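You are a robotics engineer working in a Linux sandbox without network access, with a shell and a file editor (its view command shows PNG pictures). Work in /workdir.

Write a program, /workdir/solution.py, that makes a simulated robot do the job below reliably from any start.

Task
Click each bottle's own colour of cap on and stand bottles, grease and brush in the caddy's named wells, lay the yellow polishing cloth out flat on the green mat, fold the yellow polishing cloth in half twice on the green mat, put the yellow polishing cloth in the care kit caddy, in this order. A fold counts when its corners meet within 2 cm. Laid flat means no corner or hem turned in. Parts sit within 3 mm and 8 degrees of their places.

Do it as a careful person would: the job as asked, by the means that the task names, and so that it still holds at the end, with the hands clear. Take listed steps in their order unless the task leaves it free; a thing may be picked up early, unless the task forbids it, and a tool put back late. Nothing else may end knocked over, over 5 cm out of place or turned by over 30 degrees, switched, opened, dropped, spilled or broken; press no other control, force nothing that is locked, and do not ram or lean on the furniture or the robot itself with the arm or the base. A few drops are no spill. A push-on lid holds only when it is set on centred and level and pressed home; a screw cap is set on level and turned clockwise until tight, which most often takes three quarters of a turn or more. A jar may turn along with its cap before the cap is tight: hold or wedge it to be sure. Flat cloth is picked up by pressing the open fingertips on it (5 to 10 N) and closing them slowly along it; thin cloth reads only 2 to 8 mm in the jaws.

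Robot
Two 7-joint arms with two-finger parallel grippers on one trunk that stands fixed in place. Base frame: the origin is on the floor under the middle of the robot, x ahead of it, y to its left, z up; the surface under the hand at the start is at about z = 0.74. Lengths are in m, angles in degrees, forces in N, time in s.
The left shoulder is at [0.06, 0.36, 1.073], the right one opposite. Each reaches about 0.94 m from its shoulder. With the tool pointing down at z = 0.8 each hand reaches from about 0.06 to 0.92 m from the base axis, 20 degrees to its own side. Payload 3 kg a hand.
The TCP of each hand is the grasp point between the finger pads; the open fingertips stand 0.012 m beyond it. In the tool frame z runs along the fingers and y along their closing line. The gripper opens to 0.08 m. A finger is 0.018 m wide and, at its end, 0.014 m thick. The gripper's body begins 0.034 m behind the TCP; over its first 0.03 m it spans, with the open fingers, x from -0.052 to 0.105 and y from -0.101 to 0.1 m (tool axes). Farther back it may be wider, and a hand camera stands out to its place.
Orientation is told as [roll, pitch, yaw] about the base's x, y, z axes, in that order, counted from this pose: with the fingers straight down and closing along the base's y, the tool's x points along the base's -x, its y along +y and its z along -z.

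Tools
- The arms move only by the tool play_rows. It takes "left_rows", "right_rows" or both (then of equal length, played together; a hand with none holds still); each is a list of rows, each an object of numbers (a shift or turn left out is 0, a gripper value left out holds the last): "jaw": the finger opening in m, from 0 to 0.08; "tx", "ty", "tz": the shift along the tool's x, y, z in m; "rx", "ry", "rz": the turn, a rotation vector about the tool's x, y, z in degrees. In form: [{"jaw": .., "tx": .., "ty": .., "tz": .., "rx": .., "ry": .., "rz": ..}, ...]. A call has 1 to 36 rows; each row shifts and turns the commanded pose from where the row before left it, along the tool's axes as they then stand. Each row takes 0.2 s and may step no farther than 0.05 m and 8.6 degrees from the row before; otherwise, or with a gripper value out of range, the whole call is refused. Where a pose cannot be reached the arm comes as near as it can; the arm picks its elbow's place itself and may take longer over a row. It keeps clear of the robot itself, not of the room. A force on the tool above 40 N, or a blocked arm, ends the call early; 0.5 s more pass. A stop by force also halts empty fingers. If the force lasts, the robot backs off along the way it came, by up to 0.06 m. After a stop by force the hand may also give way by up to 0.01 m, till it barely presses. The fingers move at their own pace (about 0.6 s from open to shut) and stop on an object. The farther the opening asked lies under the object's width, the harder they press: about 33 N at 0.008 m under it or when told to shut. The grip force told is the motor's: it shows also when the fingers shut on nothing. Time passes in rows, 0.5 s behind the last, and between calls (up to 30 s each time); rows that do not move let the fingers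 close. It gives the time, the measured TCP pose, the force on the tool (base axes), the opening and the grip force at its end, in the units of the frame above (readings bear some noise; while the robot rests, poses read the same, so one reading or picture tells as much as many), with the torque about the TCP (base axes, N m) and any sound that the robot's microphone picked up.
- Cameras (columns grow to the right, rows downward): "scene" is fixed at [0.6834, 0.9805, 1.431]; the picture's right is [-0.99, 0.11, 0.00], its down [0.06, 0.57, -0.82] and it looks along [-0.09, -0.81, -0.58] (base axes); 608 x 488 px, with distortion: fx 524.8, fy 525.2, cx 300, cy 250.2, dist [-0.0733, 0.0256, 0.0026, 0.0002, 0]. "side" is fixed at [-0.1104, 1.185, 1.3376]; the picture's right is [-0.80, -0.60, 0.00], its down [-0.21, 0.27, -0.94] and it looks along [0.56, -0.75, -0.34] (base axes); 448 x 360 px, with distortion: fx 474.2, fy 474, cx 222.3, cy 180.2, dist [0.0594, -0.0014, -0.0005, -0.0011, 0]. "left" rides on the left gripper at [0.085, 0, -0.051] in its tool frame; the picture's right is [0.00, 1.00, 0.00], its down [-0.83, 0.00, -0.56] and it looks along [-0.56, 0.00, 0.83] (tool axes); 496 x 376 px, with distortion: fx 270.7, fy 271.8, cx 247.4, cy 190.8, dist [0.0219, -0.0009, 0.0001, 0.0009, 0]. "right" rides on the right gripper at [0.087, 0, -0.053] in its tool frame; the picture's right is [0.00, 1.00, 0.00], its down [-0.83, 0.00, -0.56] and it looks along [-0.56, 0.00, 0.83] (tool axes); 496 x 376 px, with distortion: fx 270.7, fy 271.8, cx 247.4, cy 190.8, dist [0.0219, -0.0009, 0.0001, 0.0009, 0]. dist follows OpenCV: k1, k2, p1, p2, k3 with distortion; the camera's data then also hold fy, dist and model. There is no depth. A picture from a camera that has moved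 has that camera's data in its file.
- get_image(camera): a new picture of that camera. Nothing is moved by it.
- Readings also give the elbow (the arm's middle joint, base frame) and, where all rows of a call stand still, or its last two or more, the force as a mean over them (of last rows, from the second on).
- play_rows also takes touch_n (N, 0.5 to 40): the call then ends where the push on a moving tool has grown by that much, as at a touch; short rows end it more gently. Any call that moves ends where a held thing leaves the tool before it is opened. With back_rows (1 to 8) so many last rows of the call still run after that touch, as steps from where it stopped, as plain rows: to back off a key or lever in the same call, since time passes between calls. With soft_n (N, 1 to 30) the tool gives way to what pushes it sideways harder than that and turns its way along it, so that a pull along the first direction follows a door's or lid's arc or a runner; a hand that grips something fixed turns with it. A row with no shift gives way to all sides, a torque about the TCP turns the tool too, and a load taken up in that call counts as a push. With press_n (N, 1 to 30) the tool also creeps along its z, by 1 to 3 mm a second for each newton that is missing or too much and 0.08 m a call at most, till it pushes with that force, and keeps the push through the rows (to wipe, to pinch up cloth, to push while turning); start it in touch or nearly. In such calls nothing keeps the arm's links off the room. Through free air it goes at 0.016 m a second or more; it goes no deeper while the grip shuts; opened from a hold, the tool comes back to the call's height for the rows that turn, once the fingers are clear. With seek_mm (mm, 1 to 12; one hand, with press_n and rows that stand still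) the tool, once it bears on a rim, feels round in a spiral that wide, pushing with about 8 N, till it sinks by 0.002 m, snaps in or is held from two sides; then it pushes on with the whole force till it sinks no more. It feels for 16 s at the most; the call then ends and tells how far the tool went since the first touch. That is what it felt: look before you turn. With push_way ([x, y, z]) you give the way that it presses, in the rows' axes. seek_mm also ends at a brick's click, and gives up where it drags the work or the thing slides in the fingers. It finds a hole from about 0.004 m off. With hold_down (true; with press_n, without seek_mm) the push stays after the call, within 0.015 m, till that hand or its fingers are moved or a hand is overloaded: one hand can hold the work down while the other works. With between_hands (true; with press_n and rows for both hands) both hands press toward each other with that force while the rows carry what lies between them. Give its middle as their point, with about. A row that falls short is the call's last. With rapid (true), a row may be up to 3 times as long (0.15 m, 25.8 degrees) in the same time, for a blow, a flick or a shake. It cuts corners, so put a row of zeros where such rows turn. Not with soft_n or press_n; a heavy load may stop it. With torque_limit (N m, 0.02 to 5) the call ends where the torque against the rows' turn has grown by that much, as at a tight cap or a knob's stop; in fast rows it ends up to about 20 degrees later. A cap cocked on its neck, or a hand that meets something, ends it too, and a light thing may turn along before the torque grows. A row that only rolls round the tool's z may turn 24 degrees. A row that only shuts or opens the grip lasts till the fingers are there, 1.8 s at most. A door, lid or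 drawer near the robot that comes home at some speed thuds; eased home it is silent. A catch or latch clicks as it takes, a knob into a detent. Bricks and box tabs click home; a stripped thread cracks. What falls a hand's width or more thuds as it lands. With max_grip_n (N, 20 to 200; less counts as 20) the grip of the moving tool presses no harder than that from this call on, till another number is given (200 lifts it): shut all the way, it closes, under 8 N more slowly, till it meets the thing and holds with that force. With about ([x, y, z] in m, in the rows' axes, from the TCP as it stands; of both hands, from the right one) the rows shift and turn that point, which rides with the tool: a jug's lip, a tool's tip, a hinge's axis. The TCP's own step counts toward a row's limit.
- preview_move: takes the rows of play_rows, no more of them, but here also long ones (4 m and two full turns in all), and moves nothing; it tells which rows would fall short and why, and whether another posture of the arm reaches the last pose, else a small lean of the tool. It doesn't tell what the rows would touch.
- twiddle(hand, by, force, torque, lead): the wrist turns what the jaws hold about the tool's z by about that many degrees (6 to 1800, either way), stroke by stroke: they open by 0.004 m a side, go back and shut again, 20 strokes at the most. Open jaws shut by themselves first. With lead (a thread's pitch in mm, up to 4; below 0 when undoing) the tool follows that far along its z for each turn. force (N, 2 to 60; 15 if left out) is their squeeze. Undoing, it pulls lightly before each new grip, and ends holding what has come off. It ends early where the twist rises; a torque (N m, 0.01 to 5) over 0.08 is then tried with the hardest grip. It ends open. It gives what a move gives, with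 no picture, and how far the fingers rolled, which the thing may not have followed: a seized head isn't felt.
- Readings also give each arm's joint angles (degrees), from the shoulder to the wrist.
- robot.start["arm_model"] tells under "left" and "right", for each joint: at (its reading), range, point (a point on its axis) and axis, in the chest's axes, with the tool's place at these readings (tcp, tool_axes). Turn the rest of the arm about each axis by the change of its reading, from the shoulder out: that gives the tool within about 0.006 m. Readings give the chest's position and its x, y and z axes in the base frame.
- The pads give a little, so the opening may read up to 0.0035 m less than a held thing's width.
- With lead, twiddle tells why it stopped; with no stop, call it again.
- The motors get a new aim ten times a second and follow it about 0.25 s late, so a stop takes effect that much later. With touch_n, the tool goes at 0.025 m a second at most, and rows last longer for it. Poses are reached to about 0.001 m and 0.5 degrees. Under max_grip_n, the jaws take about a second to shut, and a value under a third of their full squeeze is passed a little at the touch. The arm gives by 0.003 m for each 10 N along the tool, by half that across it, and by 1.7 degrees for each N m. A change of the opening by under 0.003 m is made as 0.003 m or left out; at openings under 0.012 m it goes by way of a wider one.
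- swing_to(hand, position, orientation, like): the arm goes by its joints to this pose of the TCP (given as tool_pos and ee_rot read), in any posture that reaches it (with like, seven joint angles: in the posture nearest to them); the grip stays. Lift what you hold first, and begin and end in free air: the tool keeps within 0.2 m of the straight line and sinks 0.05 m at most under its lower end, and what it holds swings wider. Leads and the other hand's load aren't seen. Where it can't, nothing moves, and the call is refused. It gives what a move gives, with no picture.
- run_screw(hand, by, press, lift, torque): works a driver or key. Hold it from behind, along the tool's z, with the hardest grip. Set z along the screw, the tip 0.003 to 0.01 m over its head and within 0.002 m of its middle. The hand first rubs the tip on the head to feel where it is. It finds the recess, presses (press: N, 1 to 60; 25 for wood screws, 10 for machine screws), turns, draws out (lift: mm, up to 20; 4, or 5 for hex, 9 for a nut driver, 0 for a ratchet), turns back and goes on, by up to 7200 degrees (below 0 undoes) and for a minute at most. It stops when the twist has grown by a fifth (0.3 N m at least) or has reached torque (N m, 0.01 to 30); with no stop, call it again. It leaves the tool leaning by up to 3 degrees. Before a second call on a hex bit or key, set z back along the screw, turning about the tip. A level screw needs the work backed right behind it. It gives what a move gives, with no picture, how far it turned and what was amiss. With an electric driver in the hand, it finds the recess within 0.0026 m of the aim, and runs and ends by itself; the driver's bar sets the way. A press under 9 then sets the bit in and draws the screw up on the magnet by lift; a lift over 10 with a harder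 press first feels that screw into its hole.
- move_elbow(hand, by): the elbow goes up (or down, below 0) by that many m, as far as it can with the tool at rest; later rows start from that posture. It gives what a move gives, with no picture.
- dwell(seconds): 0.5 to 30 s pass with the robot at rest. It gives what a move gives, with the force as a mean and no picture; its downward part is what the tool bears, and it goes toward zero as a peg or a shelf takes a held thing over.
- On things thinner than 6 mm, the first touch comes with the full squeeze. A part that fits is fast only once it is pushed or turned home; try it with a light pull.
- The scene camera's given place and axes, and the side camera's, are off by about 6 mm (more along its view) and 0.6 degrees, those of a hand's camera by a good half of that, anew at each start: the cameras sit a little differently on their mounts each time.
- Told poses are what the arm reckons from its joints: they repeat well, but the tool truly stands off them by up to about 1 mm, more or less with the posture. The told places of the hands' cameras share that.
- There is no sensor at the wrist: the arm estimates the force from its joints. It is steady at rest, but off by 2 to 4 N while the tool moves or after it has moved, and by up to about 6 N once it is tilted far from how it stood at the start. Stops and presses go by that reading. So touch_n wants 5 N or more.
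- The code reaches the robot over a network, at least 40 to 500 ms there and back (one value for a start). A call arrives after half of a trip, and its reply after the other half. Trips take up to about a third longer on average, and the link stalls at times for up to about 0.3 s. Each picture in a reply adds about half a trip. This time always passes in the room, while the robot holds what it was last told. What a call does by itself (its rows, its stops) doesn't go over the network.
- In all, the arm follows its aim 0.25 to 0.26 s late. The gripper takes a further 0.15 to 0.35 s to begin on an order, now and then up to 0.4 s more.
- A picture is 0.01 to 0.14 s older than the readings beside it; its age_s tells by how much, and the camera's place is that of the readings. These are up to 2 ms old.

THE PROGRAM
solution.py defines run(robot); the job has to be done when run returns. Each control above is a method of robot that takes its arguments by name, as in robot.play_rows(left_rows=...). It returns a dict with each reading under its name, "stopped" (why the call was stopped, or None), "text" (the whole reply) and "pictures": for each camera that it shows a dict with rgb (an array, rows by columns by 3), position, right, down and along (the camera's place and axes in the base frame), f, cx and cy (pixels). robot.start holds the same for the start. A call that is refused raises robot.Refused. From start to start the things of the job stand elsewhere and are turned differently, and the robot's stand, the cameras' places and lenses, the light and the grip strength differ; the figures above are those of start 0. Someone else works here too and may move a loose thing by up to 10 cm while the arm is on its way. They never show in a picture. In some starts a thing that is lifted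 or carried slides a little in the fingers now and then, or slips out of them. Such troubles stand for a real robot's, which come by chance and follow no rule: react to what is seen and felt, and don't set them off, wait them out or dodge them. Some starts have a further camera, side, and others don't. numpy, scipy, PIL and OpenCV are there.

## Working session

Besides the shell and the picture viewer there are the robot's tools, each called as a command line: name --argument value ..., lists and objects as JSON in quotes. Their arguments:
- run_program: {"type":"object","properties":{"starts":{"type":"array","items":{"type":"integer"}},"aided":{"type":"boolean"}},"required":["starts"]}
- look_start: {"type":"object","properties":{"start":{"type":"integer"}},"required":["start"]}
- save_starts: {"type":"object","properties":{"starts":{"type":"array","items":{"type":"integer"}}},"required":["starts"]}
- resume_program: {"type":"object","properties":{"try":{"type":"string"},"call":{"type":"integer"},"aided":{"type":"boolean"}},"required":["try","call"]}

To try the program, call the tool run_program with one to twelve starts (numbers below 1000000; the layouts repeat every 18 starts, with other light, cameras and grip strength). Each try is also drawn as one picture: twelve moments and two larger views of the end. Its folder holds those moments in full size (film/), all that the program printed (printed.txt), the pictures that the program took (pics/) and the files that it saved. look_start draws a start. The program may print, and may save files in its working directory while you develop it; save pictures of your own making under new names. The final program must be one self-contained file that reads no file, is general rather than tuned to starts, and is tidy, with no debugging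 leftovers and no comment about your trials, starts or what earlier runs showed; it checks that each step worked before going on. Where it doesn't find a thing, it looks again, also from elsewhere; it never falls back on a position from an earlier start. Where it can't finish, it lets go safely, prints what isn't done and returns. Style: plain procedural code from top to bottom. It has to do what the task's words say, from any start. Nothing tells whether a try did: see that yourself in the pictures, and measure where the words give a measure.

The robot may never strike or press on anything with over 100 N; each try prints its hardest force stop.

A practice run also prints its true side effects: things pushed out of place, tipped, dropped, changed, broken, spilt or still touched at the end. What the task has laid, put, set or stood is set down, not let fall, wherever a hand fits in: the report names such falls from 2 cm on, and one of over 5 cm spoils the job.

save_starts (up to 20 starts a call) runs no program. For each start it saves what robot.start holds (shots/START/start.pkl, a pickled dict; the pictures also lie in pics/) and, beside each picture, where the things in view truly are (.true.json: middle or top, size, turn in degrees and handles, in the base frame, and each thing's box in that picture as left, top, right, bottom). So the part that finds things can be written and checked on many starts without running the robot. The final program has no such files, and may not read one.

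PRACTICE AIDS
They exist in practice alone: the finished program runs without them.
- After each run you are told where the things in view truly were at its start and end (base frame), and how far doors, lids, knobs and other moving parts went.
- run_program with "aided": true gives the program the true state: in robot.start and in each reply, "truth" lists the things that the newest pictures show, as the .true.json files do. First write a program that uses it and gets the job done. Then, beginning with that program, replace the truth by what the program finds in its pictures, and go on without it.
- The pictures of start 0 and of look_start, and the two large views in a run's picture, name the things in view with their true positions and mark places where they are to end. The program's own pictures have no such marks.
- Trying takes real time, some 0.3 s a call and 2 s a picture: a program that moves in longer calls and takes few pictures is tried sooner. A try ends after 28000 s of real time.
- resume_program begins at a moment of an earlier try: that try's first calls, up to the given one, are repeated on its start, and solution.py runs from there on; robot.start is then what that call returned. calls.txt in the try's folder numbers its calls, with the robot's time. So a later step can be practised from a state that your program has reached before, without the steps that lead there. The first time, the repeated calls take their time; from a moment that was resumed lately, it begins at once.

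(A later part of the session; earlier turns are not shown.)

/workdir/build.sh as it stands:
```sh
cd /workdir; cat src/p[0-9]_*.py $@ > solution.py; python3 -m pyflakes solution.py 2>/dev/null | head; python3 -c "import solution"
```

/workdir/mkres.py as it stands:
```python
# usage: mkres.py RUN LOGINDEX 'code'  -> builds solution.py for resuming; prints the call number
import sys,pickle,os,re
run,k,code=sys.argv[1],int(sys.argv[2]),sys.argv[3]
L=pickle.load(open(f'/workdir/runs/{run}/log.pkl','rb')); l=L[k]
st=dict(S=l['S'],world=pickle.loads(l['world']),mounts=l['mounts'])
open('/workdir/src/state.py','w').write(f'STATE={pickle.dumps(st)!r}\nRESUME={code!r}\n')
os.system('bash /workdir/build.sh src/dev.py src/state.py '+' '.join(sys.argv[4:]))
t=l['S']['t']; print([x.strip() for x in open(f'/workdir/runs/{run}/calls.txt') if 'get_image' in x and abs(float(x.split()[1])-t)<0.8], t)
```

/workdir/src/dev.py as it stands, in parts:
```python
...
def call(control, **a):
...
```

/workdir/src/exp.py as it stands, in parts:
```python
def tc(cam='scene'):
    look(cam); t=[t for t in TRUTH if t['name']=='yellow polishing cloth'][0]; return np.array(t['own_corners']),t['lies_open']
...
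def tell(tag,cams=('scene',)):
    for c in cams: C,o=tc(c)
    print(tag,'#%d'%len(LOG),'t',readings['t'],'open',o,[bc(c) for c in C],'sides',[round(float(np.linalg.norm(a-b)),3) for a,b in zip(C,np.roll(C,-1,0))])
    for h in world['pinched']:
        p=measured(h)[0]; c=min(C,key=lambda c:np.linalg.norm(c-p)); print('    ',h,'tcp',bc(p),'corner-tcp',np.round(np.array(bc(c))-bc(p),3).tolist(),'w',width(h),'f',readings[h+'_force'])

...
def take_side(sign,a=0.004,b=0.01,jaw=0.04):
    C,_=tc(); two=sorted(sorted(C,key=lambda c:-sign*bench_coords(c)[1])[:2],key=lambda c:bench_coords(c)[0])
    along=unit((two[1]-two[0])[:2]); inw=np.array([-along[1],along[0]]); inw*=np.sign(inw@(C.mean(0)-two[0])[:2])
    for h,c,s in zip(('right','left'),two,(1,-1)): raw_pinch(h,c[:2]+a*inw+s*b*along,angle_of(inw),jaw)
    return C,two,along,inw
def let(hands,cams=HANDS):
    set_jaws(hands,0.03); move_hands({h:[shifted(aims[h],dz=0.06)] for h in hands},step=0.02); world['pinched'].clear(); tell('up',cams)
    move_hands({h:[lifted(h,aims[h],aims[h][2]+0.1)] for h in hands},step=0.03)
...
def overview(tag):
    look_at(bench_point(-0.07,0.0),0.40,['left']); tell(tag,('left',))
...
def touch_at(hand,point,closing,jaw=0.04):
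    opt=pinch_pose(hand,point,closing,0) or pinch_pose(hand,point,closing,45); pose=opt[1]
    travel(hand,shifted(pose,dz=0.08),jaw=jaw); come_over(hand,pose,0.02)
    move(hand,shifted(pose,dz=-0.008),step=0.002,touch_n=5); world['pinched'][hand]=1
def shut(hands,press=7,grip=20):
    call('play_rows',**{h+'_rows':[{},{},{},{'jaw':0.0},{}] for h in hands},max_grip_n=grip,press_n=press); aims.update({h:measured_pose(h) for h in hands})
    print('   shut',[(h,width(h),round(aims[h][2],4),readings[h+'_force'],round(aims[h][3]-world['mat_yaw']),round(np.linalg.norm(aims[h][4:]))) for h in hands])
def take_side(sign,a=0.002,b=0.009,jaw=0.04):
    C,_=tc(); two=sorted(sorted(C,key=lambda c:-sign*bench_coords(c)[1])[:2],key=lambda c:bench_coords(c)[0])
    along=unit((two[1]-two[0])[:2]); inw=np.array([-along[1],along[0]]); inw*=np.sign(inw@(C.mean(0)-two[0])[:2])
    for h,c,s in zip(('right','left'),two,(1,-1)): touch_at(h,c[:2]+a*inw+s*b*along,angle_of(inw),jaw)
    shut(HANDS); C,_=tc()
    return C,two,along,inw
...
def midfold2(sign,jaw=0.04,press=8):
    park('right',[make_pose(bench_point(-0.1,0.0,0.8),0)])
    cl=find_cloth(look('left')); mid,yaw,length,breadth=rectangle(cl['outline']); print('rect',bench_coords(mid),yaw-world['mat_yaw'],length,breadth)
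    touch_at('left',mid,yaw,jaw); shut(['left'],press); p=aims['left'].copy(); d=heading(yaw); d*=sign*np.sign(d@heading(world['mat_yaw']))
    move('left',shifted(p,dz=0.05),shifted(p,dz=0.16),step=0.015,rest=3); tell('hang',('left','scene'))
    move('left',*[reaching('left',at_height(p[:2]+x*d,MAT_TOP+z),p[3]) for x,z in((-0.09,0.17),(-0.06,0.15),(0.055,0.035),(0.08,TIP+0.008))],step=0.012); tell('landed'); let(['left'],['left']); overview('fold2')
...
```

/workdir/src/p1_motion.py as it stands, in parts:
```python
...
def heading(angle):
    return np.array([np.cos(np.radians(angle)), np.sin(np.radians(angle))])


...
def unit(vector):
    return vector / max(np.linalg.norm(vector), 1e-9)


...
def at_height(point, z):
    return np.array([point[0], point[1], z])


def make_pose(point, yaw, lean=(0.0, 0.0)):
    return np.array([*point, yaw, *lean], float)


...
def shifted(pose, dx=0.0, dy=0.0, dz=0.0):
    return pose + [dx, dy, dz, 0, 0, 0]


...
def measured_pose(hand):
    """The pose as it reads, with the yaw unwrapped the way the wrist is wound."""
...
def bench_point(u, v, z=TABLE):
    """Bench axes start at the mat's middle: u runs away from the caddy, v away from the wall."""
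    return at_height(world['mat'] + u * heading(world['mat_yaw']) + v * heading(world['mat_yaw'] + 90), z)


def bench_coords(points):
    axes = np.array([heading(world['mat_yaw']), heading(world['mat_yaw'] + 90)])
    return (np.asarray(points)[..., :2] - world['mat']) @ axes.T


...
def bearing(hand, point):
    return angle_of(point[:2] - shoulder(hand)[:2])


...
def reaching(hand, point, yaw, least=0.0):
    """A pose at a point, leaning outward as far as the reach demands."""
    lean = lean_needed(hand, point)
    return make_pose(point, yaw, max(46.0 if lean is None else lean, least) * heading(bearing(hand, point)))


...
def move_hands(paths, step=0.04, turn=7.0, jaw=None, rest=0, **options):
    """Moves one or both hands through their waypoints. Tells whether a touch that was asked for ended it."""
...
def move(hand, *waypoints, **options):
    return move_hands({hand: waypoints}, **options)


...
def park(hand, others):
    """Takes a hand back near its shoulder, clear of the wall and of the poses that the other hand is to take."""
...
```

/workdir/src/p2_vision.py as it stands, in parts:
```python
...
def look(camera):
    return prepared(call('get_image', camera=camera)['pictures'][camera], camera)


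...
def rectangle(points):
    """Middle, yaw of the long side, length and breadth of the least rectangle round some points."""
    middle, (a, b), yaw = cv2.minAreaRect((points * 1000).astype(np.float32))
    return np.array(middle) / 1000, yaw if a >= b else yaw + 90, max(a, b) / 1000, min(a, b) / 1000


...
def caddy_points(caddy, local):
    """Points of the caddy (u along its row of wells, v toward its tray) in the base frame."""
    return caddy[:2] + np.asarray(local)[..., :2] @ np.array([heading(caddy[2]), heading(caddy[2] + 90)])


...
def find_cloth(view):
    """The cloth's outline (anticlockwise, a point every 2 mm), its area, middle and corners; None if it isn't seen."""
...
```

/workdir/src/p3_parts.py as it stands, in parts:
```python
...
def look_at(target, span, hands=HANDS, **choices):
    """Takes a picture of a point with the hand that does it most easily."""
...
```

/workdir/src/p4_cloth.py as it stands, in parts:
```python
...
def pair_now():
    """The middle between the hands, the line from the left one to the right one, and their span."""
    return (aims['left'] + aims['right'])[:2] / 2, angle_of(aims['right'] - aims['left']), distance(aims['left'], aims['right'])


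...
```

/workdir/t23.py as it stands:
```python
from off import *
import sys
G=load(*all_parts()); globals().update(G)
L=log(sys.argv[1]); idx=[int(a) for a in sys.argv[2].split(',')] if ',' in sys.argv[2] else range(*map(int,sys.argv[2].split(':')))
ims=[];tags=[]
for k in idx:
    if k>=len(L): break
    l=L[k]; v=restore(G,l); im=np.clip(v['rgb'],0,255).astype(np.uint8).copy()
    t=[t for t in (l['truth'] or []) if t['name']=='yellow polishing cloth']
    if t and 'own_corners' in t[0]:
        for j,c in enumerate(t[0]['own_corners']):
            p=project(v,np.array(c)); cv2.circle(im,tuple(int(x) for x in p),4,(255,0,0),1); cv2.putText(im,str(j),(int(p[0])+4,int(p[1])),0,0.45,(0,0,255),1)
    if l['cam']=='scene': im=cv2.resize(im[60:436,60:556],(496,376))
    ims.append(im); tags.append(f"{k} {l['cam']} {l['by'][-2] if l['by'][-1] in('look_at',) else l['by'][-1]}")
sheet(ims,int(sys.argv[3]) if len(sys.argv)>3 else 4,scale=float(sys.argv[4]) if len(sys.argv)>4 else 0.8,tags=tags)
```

resume_program --try "022_start1" --call 366 --aided true

```text
start 1: the program ran to its end; ended at 889 s after 47 calls; force stops 0; side effects: none; picture: runs/023_start1/film.png
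truly, at the start (base frame, m): oil bottle middle [0.608, 0.11, 0.784], turned -133.0 degrees; wash bottle middle [0.654, 0.0, 0.789], turned 94.0 degrees; grease tub middle [0.544, 0.149, 0.759], turned -122.0 degrees; chain brush middle [0.477, 0.229, 0.758], turned -60.0 degrees; bottle cap middle [0.408, 0.288, 0.75], turned -146.0 degrees; bottle cap middle [0.438, 0.323, 0.75], turned 42.0 degrees; yellow polishing cloth middle [0.632, -0.114, 0.755], its own corners [[0.617, -0.138, 0.741], [0.556, -0.068, 0.741], [0.617, -0.172, 0.759], [0.7, -0.228, 0.741]], 28% lying open; green mat top [0.709, 0.38, 0.742], turned 135.0 degrees; care kit caddy top [0.377, 0.121, 0.744], turned -135.0 degrees; care kit caddy middle [0.408, 0.09, 0.751], turned -135.0 degrees; orange t-shirt middle [0.799, 0.089, 0.762], its own corners (two of the hem, then the upper outer ends) [[0.818, 0.141, 0.743], [0.8, 0.082, 0.742], [0.732, 0.11, 0.741], [0.911, 0.039, 0.741]], the middle of its top edge [0.792, 0.032, 0.742], 22% lying open
truly, at the end (base frame, m): oil bottle middle [0.524, 0.071, 0.788], turned -133.0 degrees; wash bottle middle [0.493, 0.039, 0.793], turned 104.0 degrees; grease tub middle [0.46, 0.007, 0.763], turned -92.0 degrees; chain brush middle [0.429, -0.026, 0.762], turned -135.0 degrees; bottle cap middle [0.524, 0.071, 0.826], turned -167.0 degrees; bottle cap middle [0.493, 0.039, 0.836], turned 12.0 degrees; yellow polishing cloth middle [0.699, 0.321, 0.747], its own corners [[0.74, 0.456, 0.746], [0.758, 0.44, 0.743], [0.57, 0.288, 0.743], [0.564, 0.297, 0.743]], 48% lying open; green mat top [0.709, 0.38, 0.742], turned 135.0 degrees; care kit caddy top [0.377, 0.121, 0.744], turned -135.0 degrees; orange t-shirt middle [0.799, 0.089, 0.762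], its own corners (two of the hem, then the upper outer ends) [[0.818, 0.141, 0.743], [0.8, 0.082, 0.742], [0.732, 0.11, 0.741], [0.911, 0.039, 0.741]], the middle of its top edge [0.792, 0.032, 0.742], 22% lying open; folded orange t-shirt middle [0.949, 0.638, 0.771], turned -134.0 degrees; folded orange t-shirt middle [0.94, 0.648, 0.792], turned -135.0 degrees; folded orange t-shirt middle [0.945, 0.646, 0.75], turned -136.0 degrees; care kit caddy middle [0.408, 0.09, 0.751], turned -135.0 degrees
```

```bash
cd /workdir && cut -c1-220 runs/023_start1/out.txt | head -12; python3 t23.py 023_start1 0:28 5 0.7
```

```text
top wide (-0.065, -0.035) 0 0.07 10 #1   shut [('left', 0.0032, np.float64(0.7565), [-0.1, -1.0, 10.2], -90, 0)]
        lifted w 0.0032
edge (np.float64(0.04142847291701393), np.float64(-0.037074485963174225)) 0 0.044 7 #5   shut [('left', 0.0032, np.float64(0.7562), [-0.3, -0.3, 7.6], -90, 0)]
        lifted w 0.0032
edge small (np.float64(-0.15601726993793513), np.float64(-0.038488699525547315)) 0 0.04 7 #9   shut [('left', 0.0038, np.float64(0.7568), [-0.5, -0.3, 6.6], -90, 0)]
        lifted w 0.0038
top hard (-0.01, np.float64(-0.038488699525547315)) 0 0.04 18 #12   shut [('left', 0.0032, np.float64(0.7563), [1.0, 0.0, 15.9], -90, 1)]
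        lifted w 0.0032
end #15 t 888.3 open 0.48 [[0.073, 0.033, 0.004], [0.074, 0.008, 0.001], [-0.166, 0.034, 0.001], [-0.164, 0.045, 0.001]] sides [0.024, 0.242, 0.011, 0.237]
{'right': array([ 1.1982646 , -0.75065407, -2.80459652, -0.35052866, -0.18890562,
       -0.02610292]), 'left': array([-0.92077149, -0.45032097,  1.36324931, -0.17164588, -0.14608484,
        0.16809985])}
```

View /workdir/v/a.png

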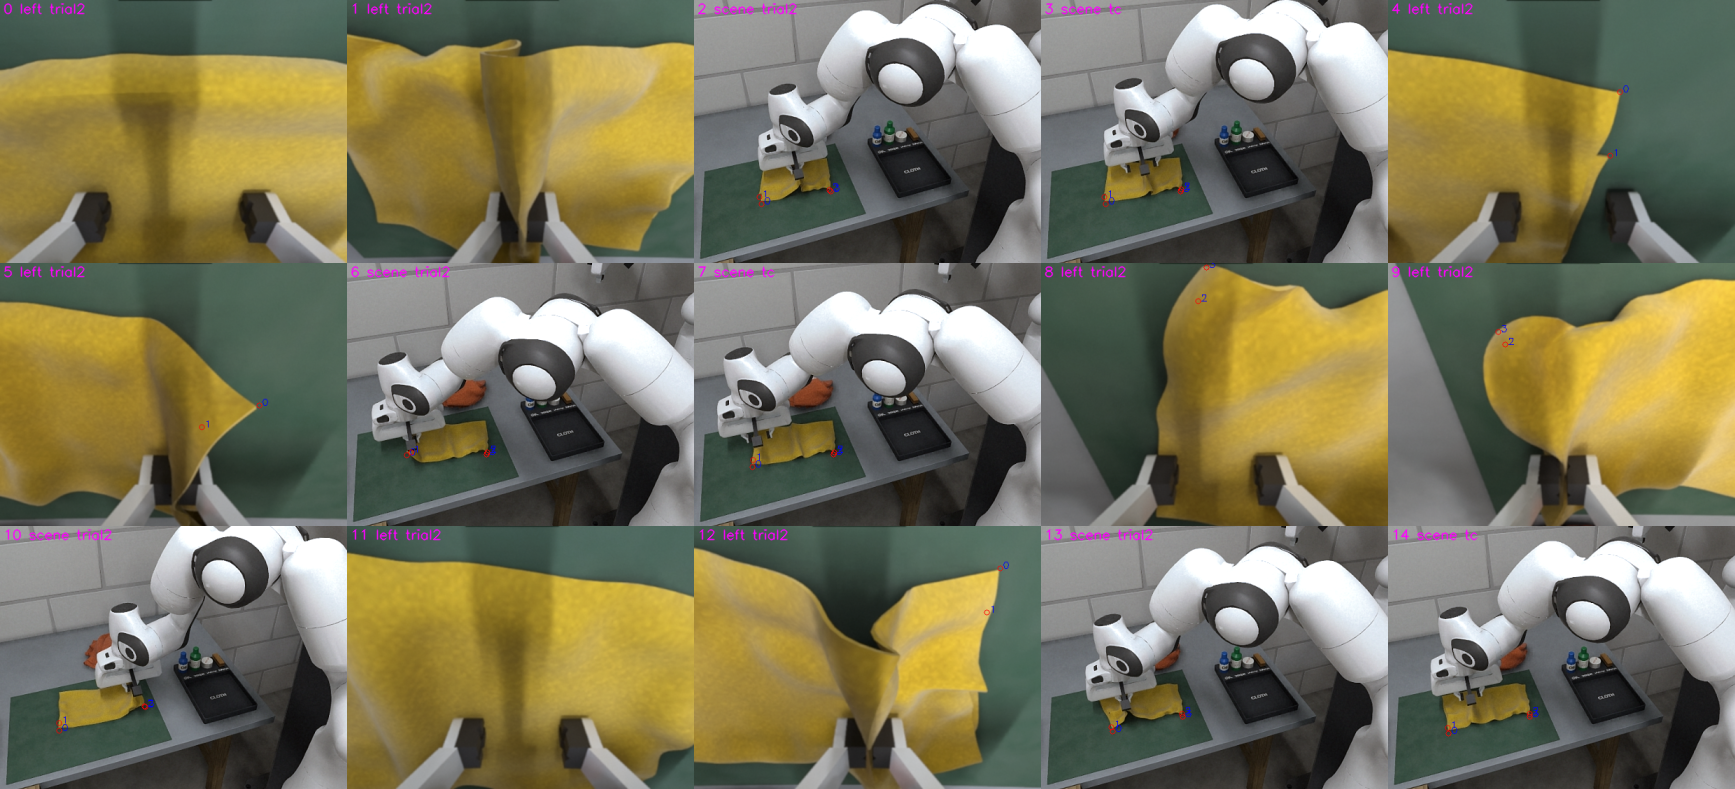

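```bash
cd /workdir && cat >> src/exp.py <<'EOF'
def stow(sign,a=0.012,jaw=0.05,press=10):
    cl=find_cloth(look('left')); mid,yaw,length,breadth=rectangle(cl['outline']); print('rect',bench_coords(mid),yaw-world['mat_yaw'],length,breadth)
    uv=bench_coords(cl['outline']); band=uv[np.abs(uv[:,1]-bench_coords(mid)[1])<0.02]; u=sign*np.max(sign*band[:,0])
    touch_at('left',bench_point(u-sign*a,bench_coords(mid)[1])[:2],world['mat_yaw'],jaw); look('left'); shut(['left'],press); p=aims['left'].copy()
    move('left',shifted(p,dz=0.05),shifted(p,dz=0.2),step=0.015,rest=3); tell('hang',('left','scene'))
    t=caddy_points(world['caddy'],TRAY); d=heading(world['caddy'][2]); d*=sign*np.sign(d@heading(world['mat_yaw']))
    print('yaw',p[3]-world['mat_yaw'])
    move('left',*[make_pose(at_height(t+x*d,CADDY_FLOOR+z),p[3]) for x,z in((-0.06,0.2),(-0.06,0.15),(0.04,0.05),(0.055,TIP+0.02))],step=0.012); tell('landed'); let(['left'],['left','scene'])
    look_at(at_height(t,TABLE),0.3,['left'])
def exp7():
    midfold2(-1,0.07,10); stow(-1)
EOF
python3 mkres.py 022_start1 8 'exp7()' src/exp.py
```

```text
['365 817.2 s get_image', '366 817.6 s get_image'] 817.0
```

resume_program --try "022_start1" --call 366 --aided true

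```text
start 1: the program ran to its end; ended at 883 s after 36 calls; force stops 0; side effects: none; picture: runs/024_start1/film.png
truly, at the start (base frame, m): oil bottle middle [0.608, 0.11, 0.784], turned -133.0 degrees; wash bottle middle [0.654, 0.0, 0.789], turned 94.0 degrees; grease tub middle [0.544, 0.149, 0.759], turned -122.0 degrees; chain brush middle [0.477, 0.229, 0.758], turned -60.0 degrees; bottle cap middle [0.408, 0.288, 0.75], turned -146.0 degrees; bottle cap middle [0.438, 0.323, 0.75], turned 42.0 degrees; yellow polishing cloth middle [0.632, -0.114, 0.755], its own corners [[0.617, -0.138, 0.741], [0.556, -0.068, 0.741], [0.617, -0.172, 0.759], [0.7, -0.228, 0.741]], 28% lying open; green mat top [0.709, 0.38, 0.742], turned 135.0 degrees; care kit caddy top [0.377, 0.121, 0.744], turned -135.0 degrees; care kit caddy middle [0.408, 0.09, 0.751], turned -135.0 degrees; orange t-shirt middle [0.799, 0.089, 0.762], its own corners (two of the hem, then the upper outer ends) [[0.818, 0.141, 0.743], [0.8, 0.082, 0.742], [0.732, 0.11, 0.741], [0.911, 0.039, 0.741]], the middle of its top edge [0.792, 0.032, 0.742], 22% lying open
truly, at the end (base frame, m): oil bottle middle [0.524, 0.071, 0.788], turned -133.0 degrees; wash bottle middle [0.493, 0.039, 0.793], turned 104.0 degrees; grease tub middle [0.46, 0.007, 0.763], turned -92.0 degrees; chain brush middle [0.429, -0.026, 0.762], turned -135.0 degrees; bottle cap middle [0.524, 0.071, 0.826], turned -167.0 degrees; bottle cap middle [0.493, 0.039, 0.836], turned 12.0 degrees; yellow polishing cloth middle [0.364, 0.106, 0.756], its own corners [[0.378, 0.204, 0.745], [0.41, 0.182, 0.745], [0.358, 0.178, 0.764], [0.361, 0.178, 0.761]], 26% lying open; green mat top [0.709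, 0.38, 0.742], turned 135.0 degrees; care kit caddy top [0.377, 0.121, 0.744], turned -135.0 degrees; care kit caddy middle [0.408, 0.09, 0.751], turned -135.0 degrees; orange t-shirt middle [0.799, 0.089, 0.762], its own corners (two of the hem, then the upper outer ends) [[0.818, 0.141, 0.743], [0.8, 0.082, 0.742], [0.732, 0.11, 0.741], [0.911, 0.039, 0.741]], the middle of its top edge [0.792, 0.032, 0.742], 22% lying open
```

```bash
cd /workdir && cut -c1-220 runs/024_start1/out.txt | head -22; python3 t23.py 024_start1 0:28 5 0.7
```

```text
rect [-0.06381192 -0.03490958] -0.5565834045410156 0.286844482421875 0.14191744995117186
   shut [('left', 0.0041, np.float64(0.7562), [-0.8, 0.4, 8.3], -90, 0)]
hang #3 t 833.9 open 0.1 [[-0.059, 0.03, 0.041], [-0.064, -0.004, 0.028], [-0.069, 0.03, 0.065], [-0.068, 0.03, 0.059]] sides [0.036, 0.05, 0.006, 0.02]
     left tcp [-0.064, -0.035, 0.168] corner-tcp [-0.005, 0.065, -0.103] w 0.0032 f [-0.2, 0.7, -1.0]
landed #4 t 841.1 open 0.25 [[-0.029, 0.03, 0.001], [-0.016, -0.008, 0.001], [-0.065, 0.023, 0.017], [-0.076, 0.023, 0.018]] sides [0.04, 0.061, 0.011, 0.051]
     left tcp [-0.143, -0.036, 0.021] corner-tcp [0.067, 0.059, -0.003] w 0.0035 f [2.1, 1.0, 2.7]
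up #5 t 844.4 open 0.28 [[-0.026, 0.032, 0.002], [-0.014, -0.008, 0.001], [-0.063, 0.024, 0.016], [-0.073, 0.024, 0.018]] sides [0.042, 0.061, 0.01, 0.051]
fold2 #7 t 848.8 open 0.28 [[-0.026, 0.032, 0.002], [-0.014, -0.008, 0.001], [-0.063, 0.024, 0.016], [-0.073, 0.024, 0.018]] sides [0.042, 0.061, 0.01, 0.051]
rect [-0.09972532 -0.03779241] -6.798274993896484 0.162927001953125 0.15501271057128907
   shut [('left', 0.0038, np.float64(0.7574), [0.1, 1.2, 9.1], -90, 0)]
hang #11 t 866.2 open 0.1 [[-0.125, 0.02, 0.085], [-0.153, -0.022, 0.066], [-0.149, 0.012, 0.09], [-0.152, 0.011, 0.092]] sides [0.053, 0.042, 0.004, 0.029]
     left tcp [-0.163, -0.039, 0.211] corner-tcp [0.011, 0.05, -0.119] w 0.0035 f [0.2, -0.6, -0.2]
yaw -89.9992145982479
landed #12 t 875.9 open 0.23 [[-0.361, 0.11, 0.003], [-0.354, 0.072, 0.003], [-0.395, 0.105, 0.023], [-0.393, 0.103, 0.02]] sides [0.039, 0.056, 0.004, 0.037]
     left tcp [-0.477, 0.052, 0.034] corner-tcp [0.082, 0.053, -0.011] w 0.0035 f [0.0, 0.6, 0.7]
up #14 t 879.1 open 0.26 [[-0.361, 0.11, 0.003], [-0.354, 0.072, 0.003], [-0.394, 0.106, 0.022], [-0.392, 0.104, 0.019]] sides [0.039, 0.056, 0.004, 0.035]
{'right': array([ 1.1982646 , -0.75065407, -2.80459652, -0.35052866, -0.18890562,
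       -0.02610292]), 'left': array([-0.92077149, -0.45032097,  1.36324931, -0.17164588, -0.14608484,
        0.16809985])}
```

View /workdir/v/a.png

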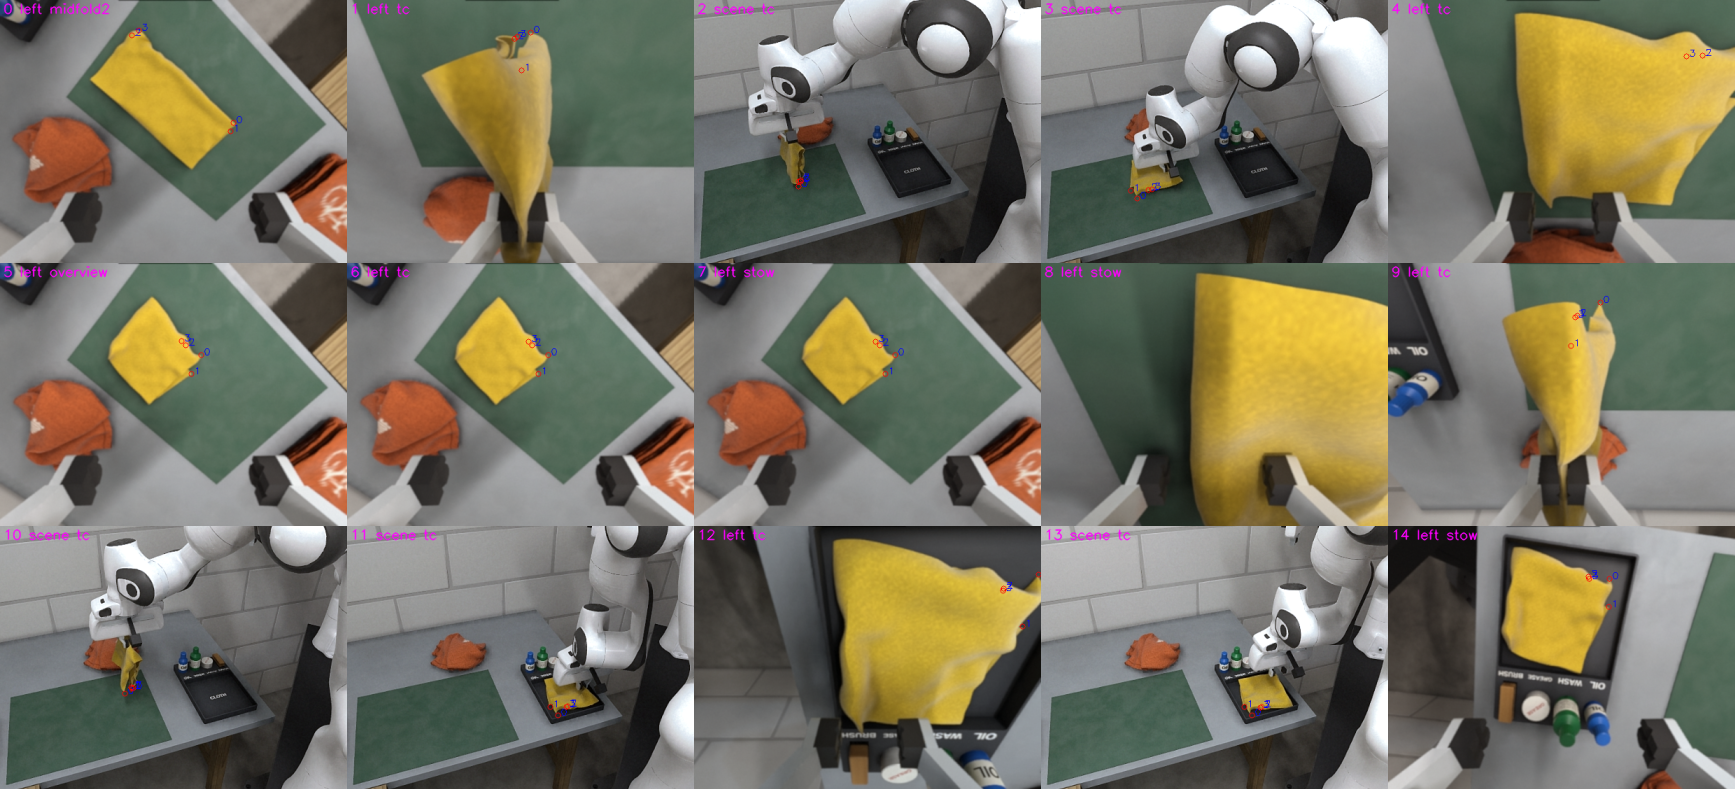

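```bash
cd /workdir && cat >> src/exp.py <<'EOF'
def fold5(sign,us,x0,short=0.014,taut=True,leans=None):
    """hands hold the hem on the sign side; x runs toward -sign v; the lower hem lands at v=x0"""
    def P(h,x,z,du=0):
        p=bench_point(us[h]+du,x0-sign*x,MAT_TOP+z); q=reaching(h,p,aims[h][3])
        return q if leans is None else make_pose(p,aims[h][3],leans[h])
    def go(path,**o): move_hands({h:[P(h,x,z) for x,z in path] for h in HANDS},**o)
    move_hands({h:[shifted(aims[h],dz=0.04)] for h in HANDS},step=0.02)
    go([(0.05,0.2),(-0.06,0.305)],step=0.025,rest=4)
    if taut:
        move('left',P('left',-0.06,0.305,0.05),step=0.003,touch_n=5); us['left']=bench_coords(aims['left'])[0]-0.012; print('span',pair_now()[2])
    tell('hang')
    go([(-0.06,0.305),(-0.01,0.26),(0.14,0.135)],step=0.012); tell('lower half',(*HANDS,'scene'))
    go([(0.115,0.125),(0.06,0.07)],step=0.012); C,_=tc('left'); tell('before',('right',))
    low=sorted(sorted(C,key=lambda c:c[2])[:2],key=lambda c:bench_coords(c)[0]); along=unit((low[1]-low[0])[:2]); span=pair_now()[2]; mid=(low[0]+low[1])[:2]/2
    back=np.array([-along[1],along[0]]); back*=np.sign(back@(pair_now()[0]-mid))
    paths={h:[make_pose(at_height(mid+s*span/2*along+x*back,MAT_TOP+z),aims[h][3],aims[h][4:] if leans is not None else reaching(h,at_height(mid+s*span/2*along+x*back,MAT_TOP+z),0)[4:]) for x,z in((short+0.012,0.035),(short,TIP+0.006))] for h,s in(('right',-1),('left',1))}
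    move_hands(paths,step=0.008); tell('landed'); let(HANDS); overview('folded')
def turn_strip(to=(-0.135,0.0)):
    park('right',[make_pose(bench_point(-0.1,0.0,0.8),0)])
    cl=find_cloth(look('left')); mid,yaw,length,breadth=rectangle(cl['outline']); print('rect',bench_coords(mid),yaw-world['mat_yaw'],length,breadth)
    touch_at('left',mid,yaw,0.08); p=aims['left'].copy(); world['pinched'].clear()
    call('play_rows',left_rows=[{}]*4,press_n=7); aims['left']=p=measured_pose('left')
    turn=90 if p[3]<bearing('left',p)-20 else -90
    move('left',make_pose(bench_point(*to,p[2]),p[3]+turn),step=0.006,turn=4,press_n=7); print(readings['text'][-200:]); aims['left']=measured_pose('left'); tell('turned',('left',))
    move('left',shifted(aims['left'],dz=0.06)); overview('turned')
def exp8():
    take_side(-1); fold5(-1,{'right':-0.2,'left':0.04},-0.075); turn_strip()
EOF
python3 mkres.py 021_start1 11 'exp8()' src/exp.py
```

```text
['341 767.0 s get_image', '342 767.4 s get_image'] 766.8
```

resume_program --try "021_start1" --call 342 --aided true

```text
start 1: the program ran to its end; ended at 781 s after 5 calls; force stops 0; side effects: care wash cap is still touched; picture: runs/025_start1/film.png
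truly, at the start (base frame, m): oil bottle middle [0.608, 0.11, 0.784], turned -133.0 degrees; wash bottle middle [0.654, 0.0, 0.789], turned 94.0 degrees; grease tub middle [0.544, 0.149, 0.759], turned -122.0 degrees; chain brush middle [0.477, 0.229, 0.758], turned -60.0 degrees; bottle cap middle [0.408, 0.288, 0.75], turned -146.0 degrees; bottle cap middle [0.438, 0.323, 0.75], turned 42.0 degrees; yellow polishing cloth middle [0.632, -0.114, 0.755], its own corners [[0.617, -0.138, 0.741], [0.556, -0.068, 0.741], [0.617, -0.172, 0.759], [0.7, -0.228, 0.741]], 28% lying open; green mat top [0.709, 0.38, 0.742], turned 135.0 degrees; care kit caddy top [0.377, 0.121, 0.744], turned -135.0 degrees; care kit caddy middle [0.408, 0.09, 0.751], turned -135.0 degrees; orange t-shirt middle [0.799, 0.089, 0.762], its own corners (two of the hem, then the upper outer ends) [[0.818, 0.141, 0.743], [0.8, 0.082, 0.742], [0.732, 0.11, 0.741], [0.911, 0.039, 0.741]], the middle of its top edge [0.792, 0.032, 0.742], 22% lying open
truly, at the end (base frame, m): oil bottle middle [0.524, 0.071, 0.788], turned -133.0 degrees; wash bottle middle [0.494, 0.04, 0.793], turned 104.0 degrees; grease tub middle [0.46, 0.007, 0.763], turned -92.0 degrees; chain brush middle [0.429, -0.026, 0.762], turned -135.0 degrees; bottle cap middle [0.524, 0.071, 0.826], turned -167.0 degrees; bottle cap middle [0.496, 0.041, 0.836], turned 11.0 degrees; yellow polishing cloth middle [0.667, 0.335, 0.745], its own corners [[0.687, 0.51, 0.743], [0.86, 0.337, 0.75], [0.667, 0.145, 0.75], [0.484, 0.343, 0.743]], 95% lying open; green mat top [0.709, 0.38, 0.742], turned 135.0 degrees; care kit caddy top [0.377, 0.121, 0.744], turned -135.0 degrees; orange t-shirt middle [0.799, 0.089, 0.762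], its own corners (two of the hem, then the upper outer ends) [[0.818, 0.141, 0.743], [0.8, 0.082, 0.742], [0.732, 0.11, 0.741], [0.911, 0.039, 0.741]], the middle of its top edge [0.792, 0.032, 0.742], 22% lying open; care kit caddy middle [0.408, 0.09, 0.751], turned -135.0 degrees
 move
    return move_hands({hand: waypoints}, **options)
  File "solution.py", line 308, in move_hands
    raise Trouble(stopped or 'an arm fell short')
<run_path>.Trouble: stopped in row 8 (right hand): the arm was blocked (forearm on something outside); the commanded pose is now the measured one
```

```bash
cd /workdir && cut -c1-220 runs/025_start1/out.txt | grep -v '^{\|^  *-*0\.' | head -32; python3 t23.py 025_start1 2:28 5 0.7
```

```text
! 780.8 ['the right forearm leant on something, up to 45 N', 'hardest press of base, trunk or arm so far: 44 N', 'stops so far: 1', 'stopped in row 8 (right hand): the arm was blocked (forearm on something outside); the 
Traceback (most recent call last):
  File "solution.py", line 1502, in run
    try: (resumed if STATE else _run)(r)
         ~~~~~~~~~~~~~~~~~~~~~~~~~~~~^^^
  File "solution.py", line 1497, in resumed
    exec(RESUME)
    ~~~~^^^^^^^^
  File "<string>", line 1, in <module>
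  File "solution.py", line 1650, in exp8
    take_side(-1); fold5(-1,{'right':-0.2,'left':0.04},-0.075); turn_strip()
    ~~~~~~~~~^^^^
  File "solution.py", line 1583, in take_side
    for h,c,s in zip(('right','left'),two,(1,-1)): touch_at(h,c[:2]+a*inw+s*b*along,angle_of(inw),jaw)
                                                   ~~~~~~~~^^^^^^^^^^^^^^^^^^^^^^^^^^^^^^^^^^^^^^^^^^^
  File "solution.py", line 1576, in touch_at
    move(hand,shifted(pose,dz=-0.008),step=0.002,touch_n=5); world['pinched'][hand]=1
    ~~~~^^^^^^^^^^^^^^^^^^^^^^^^^^^^^^^^^^^^^^^^^^^^^^^^^^^
  File "solution.py", line 313, in move
    return move_hands({hand: waypoints}, **options)
  File "solution.py", line 308, in move_hands
    raise Trouble(stopped or 'an arm fell short')
<run_path>.Trouble: stopped in row 8 (right hand): the arm was blocked (forearm on something outside); the commanded pose is now the measured oneTraceback (most recent call last):
  File "/workdir/t23.py", line 15, in <module>
    sheet(ims,int(sys.argv[3]) if len(sys.argv)>3 else 4,scale=float(sys.argv[4]) if len(sys.argv)>4 else 0.8,tags=tags)
    ~~~~~^^^^^^^^^^^^^^^^^^^^^^^^^^^^^^^^^^^^^^^^^^^^^^^^^^^^^^^^^^^^^^^^^^^^^^^^^^^^^^^^^^^^^^^^^^^^^^^^^^^^^^^^^^^^^^^
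  File "/workdir/off.py", line 19, in sheet
    h=max(i.shape[0] for i in ims); w=max(i.shape[1] for i in ims); W=np.zeros((h*((len(ims)+cols-1)//cols),w*cols,3),np.uint8)
ValueError: max() iterable argument is empty
```

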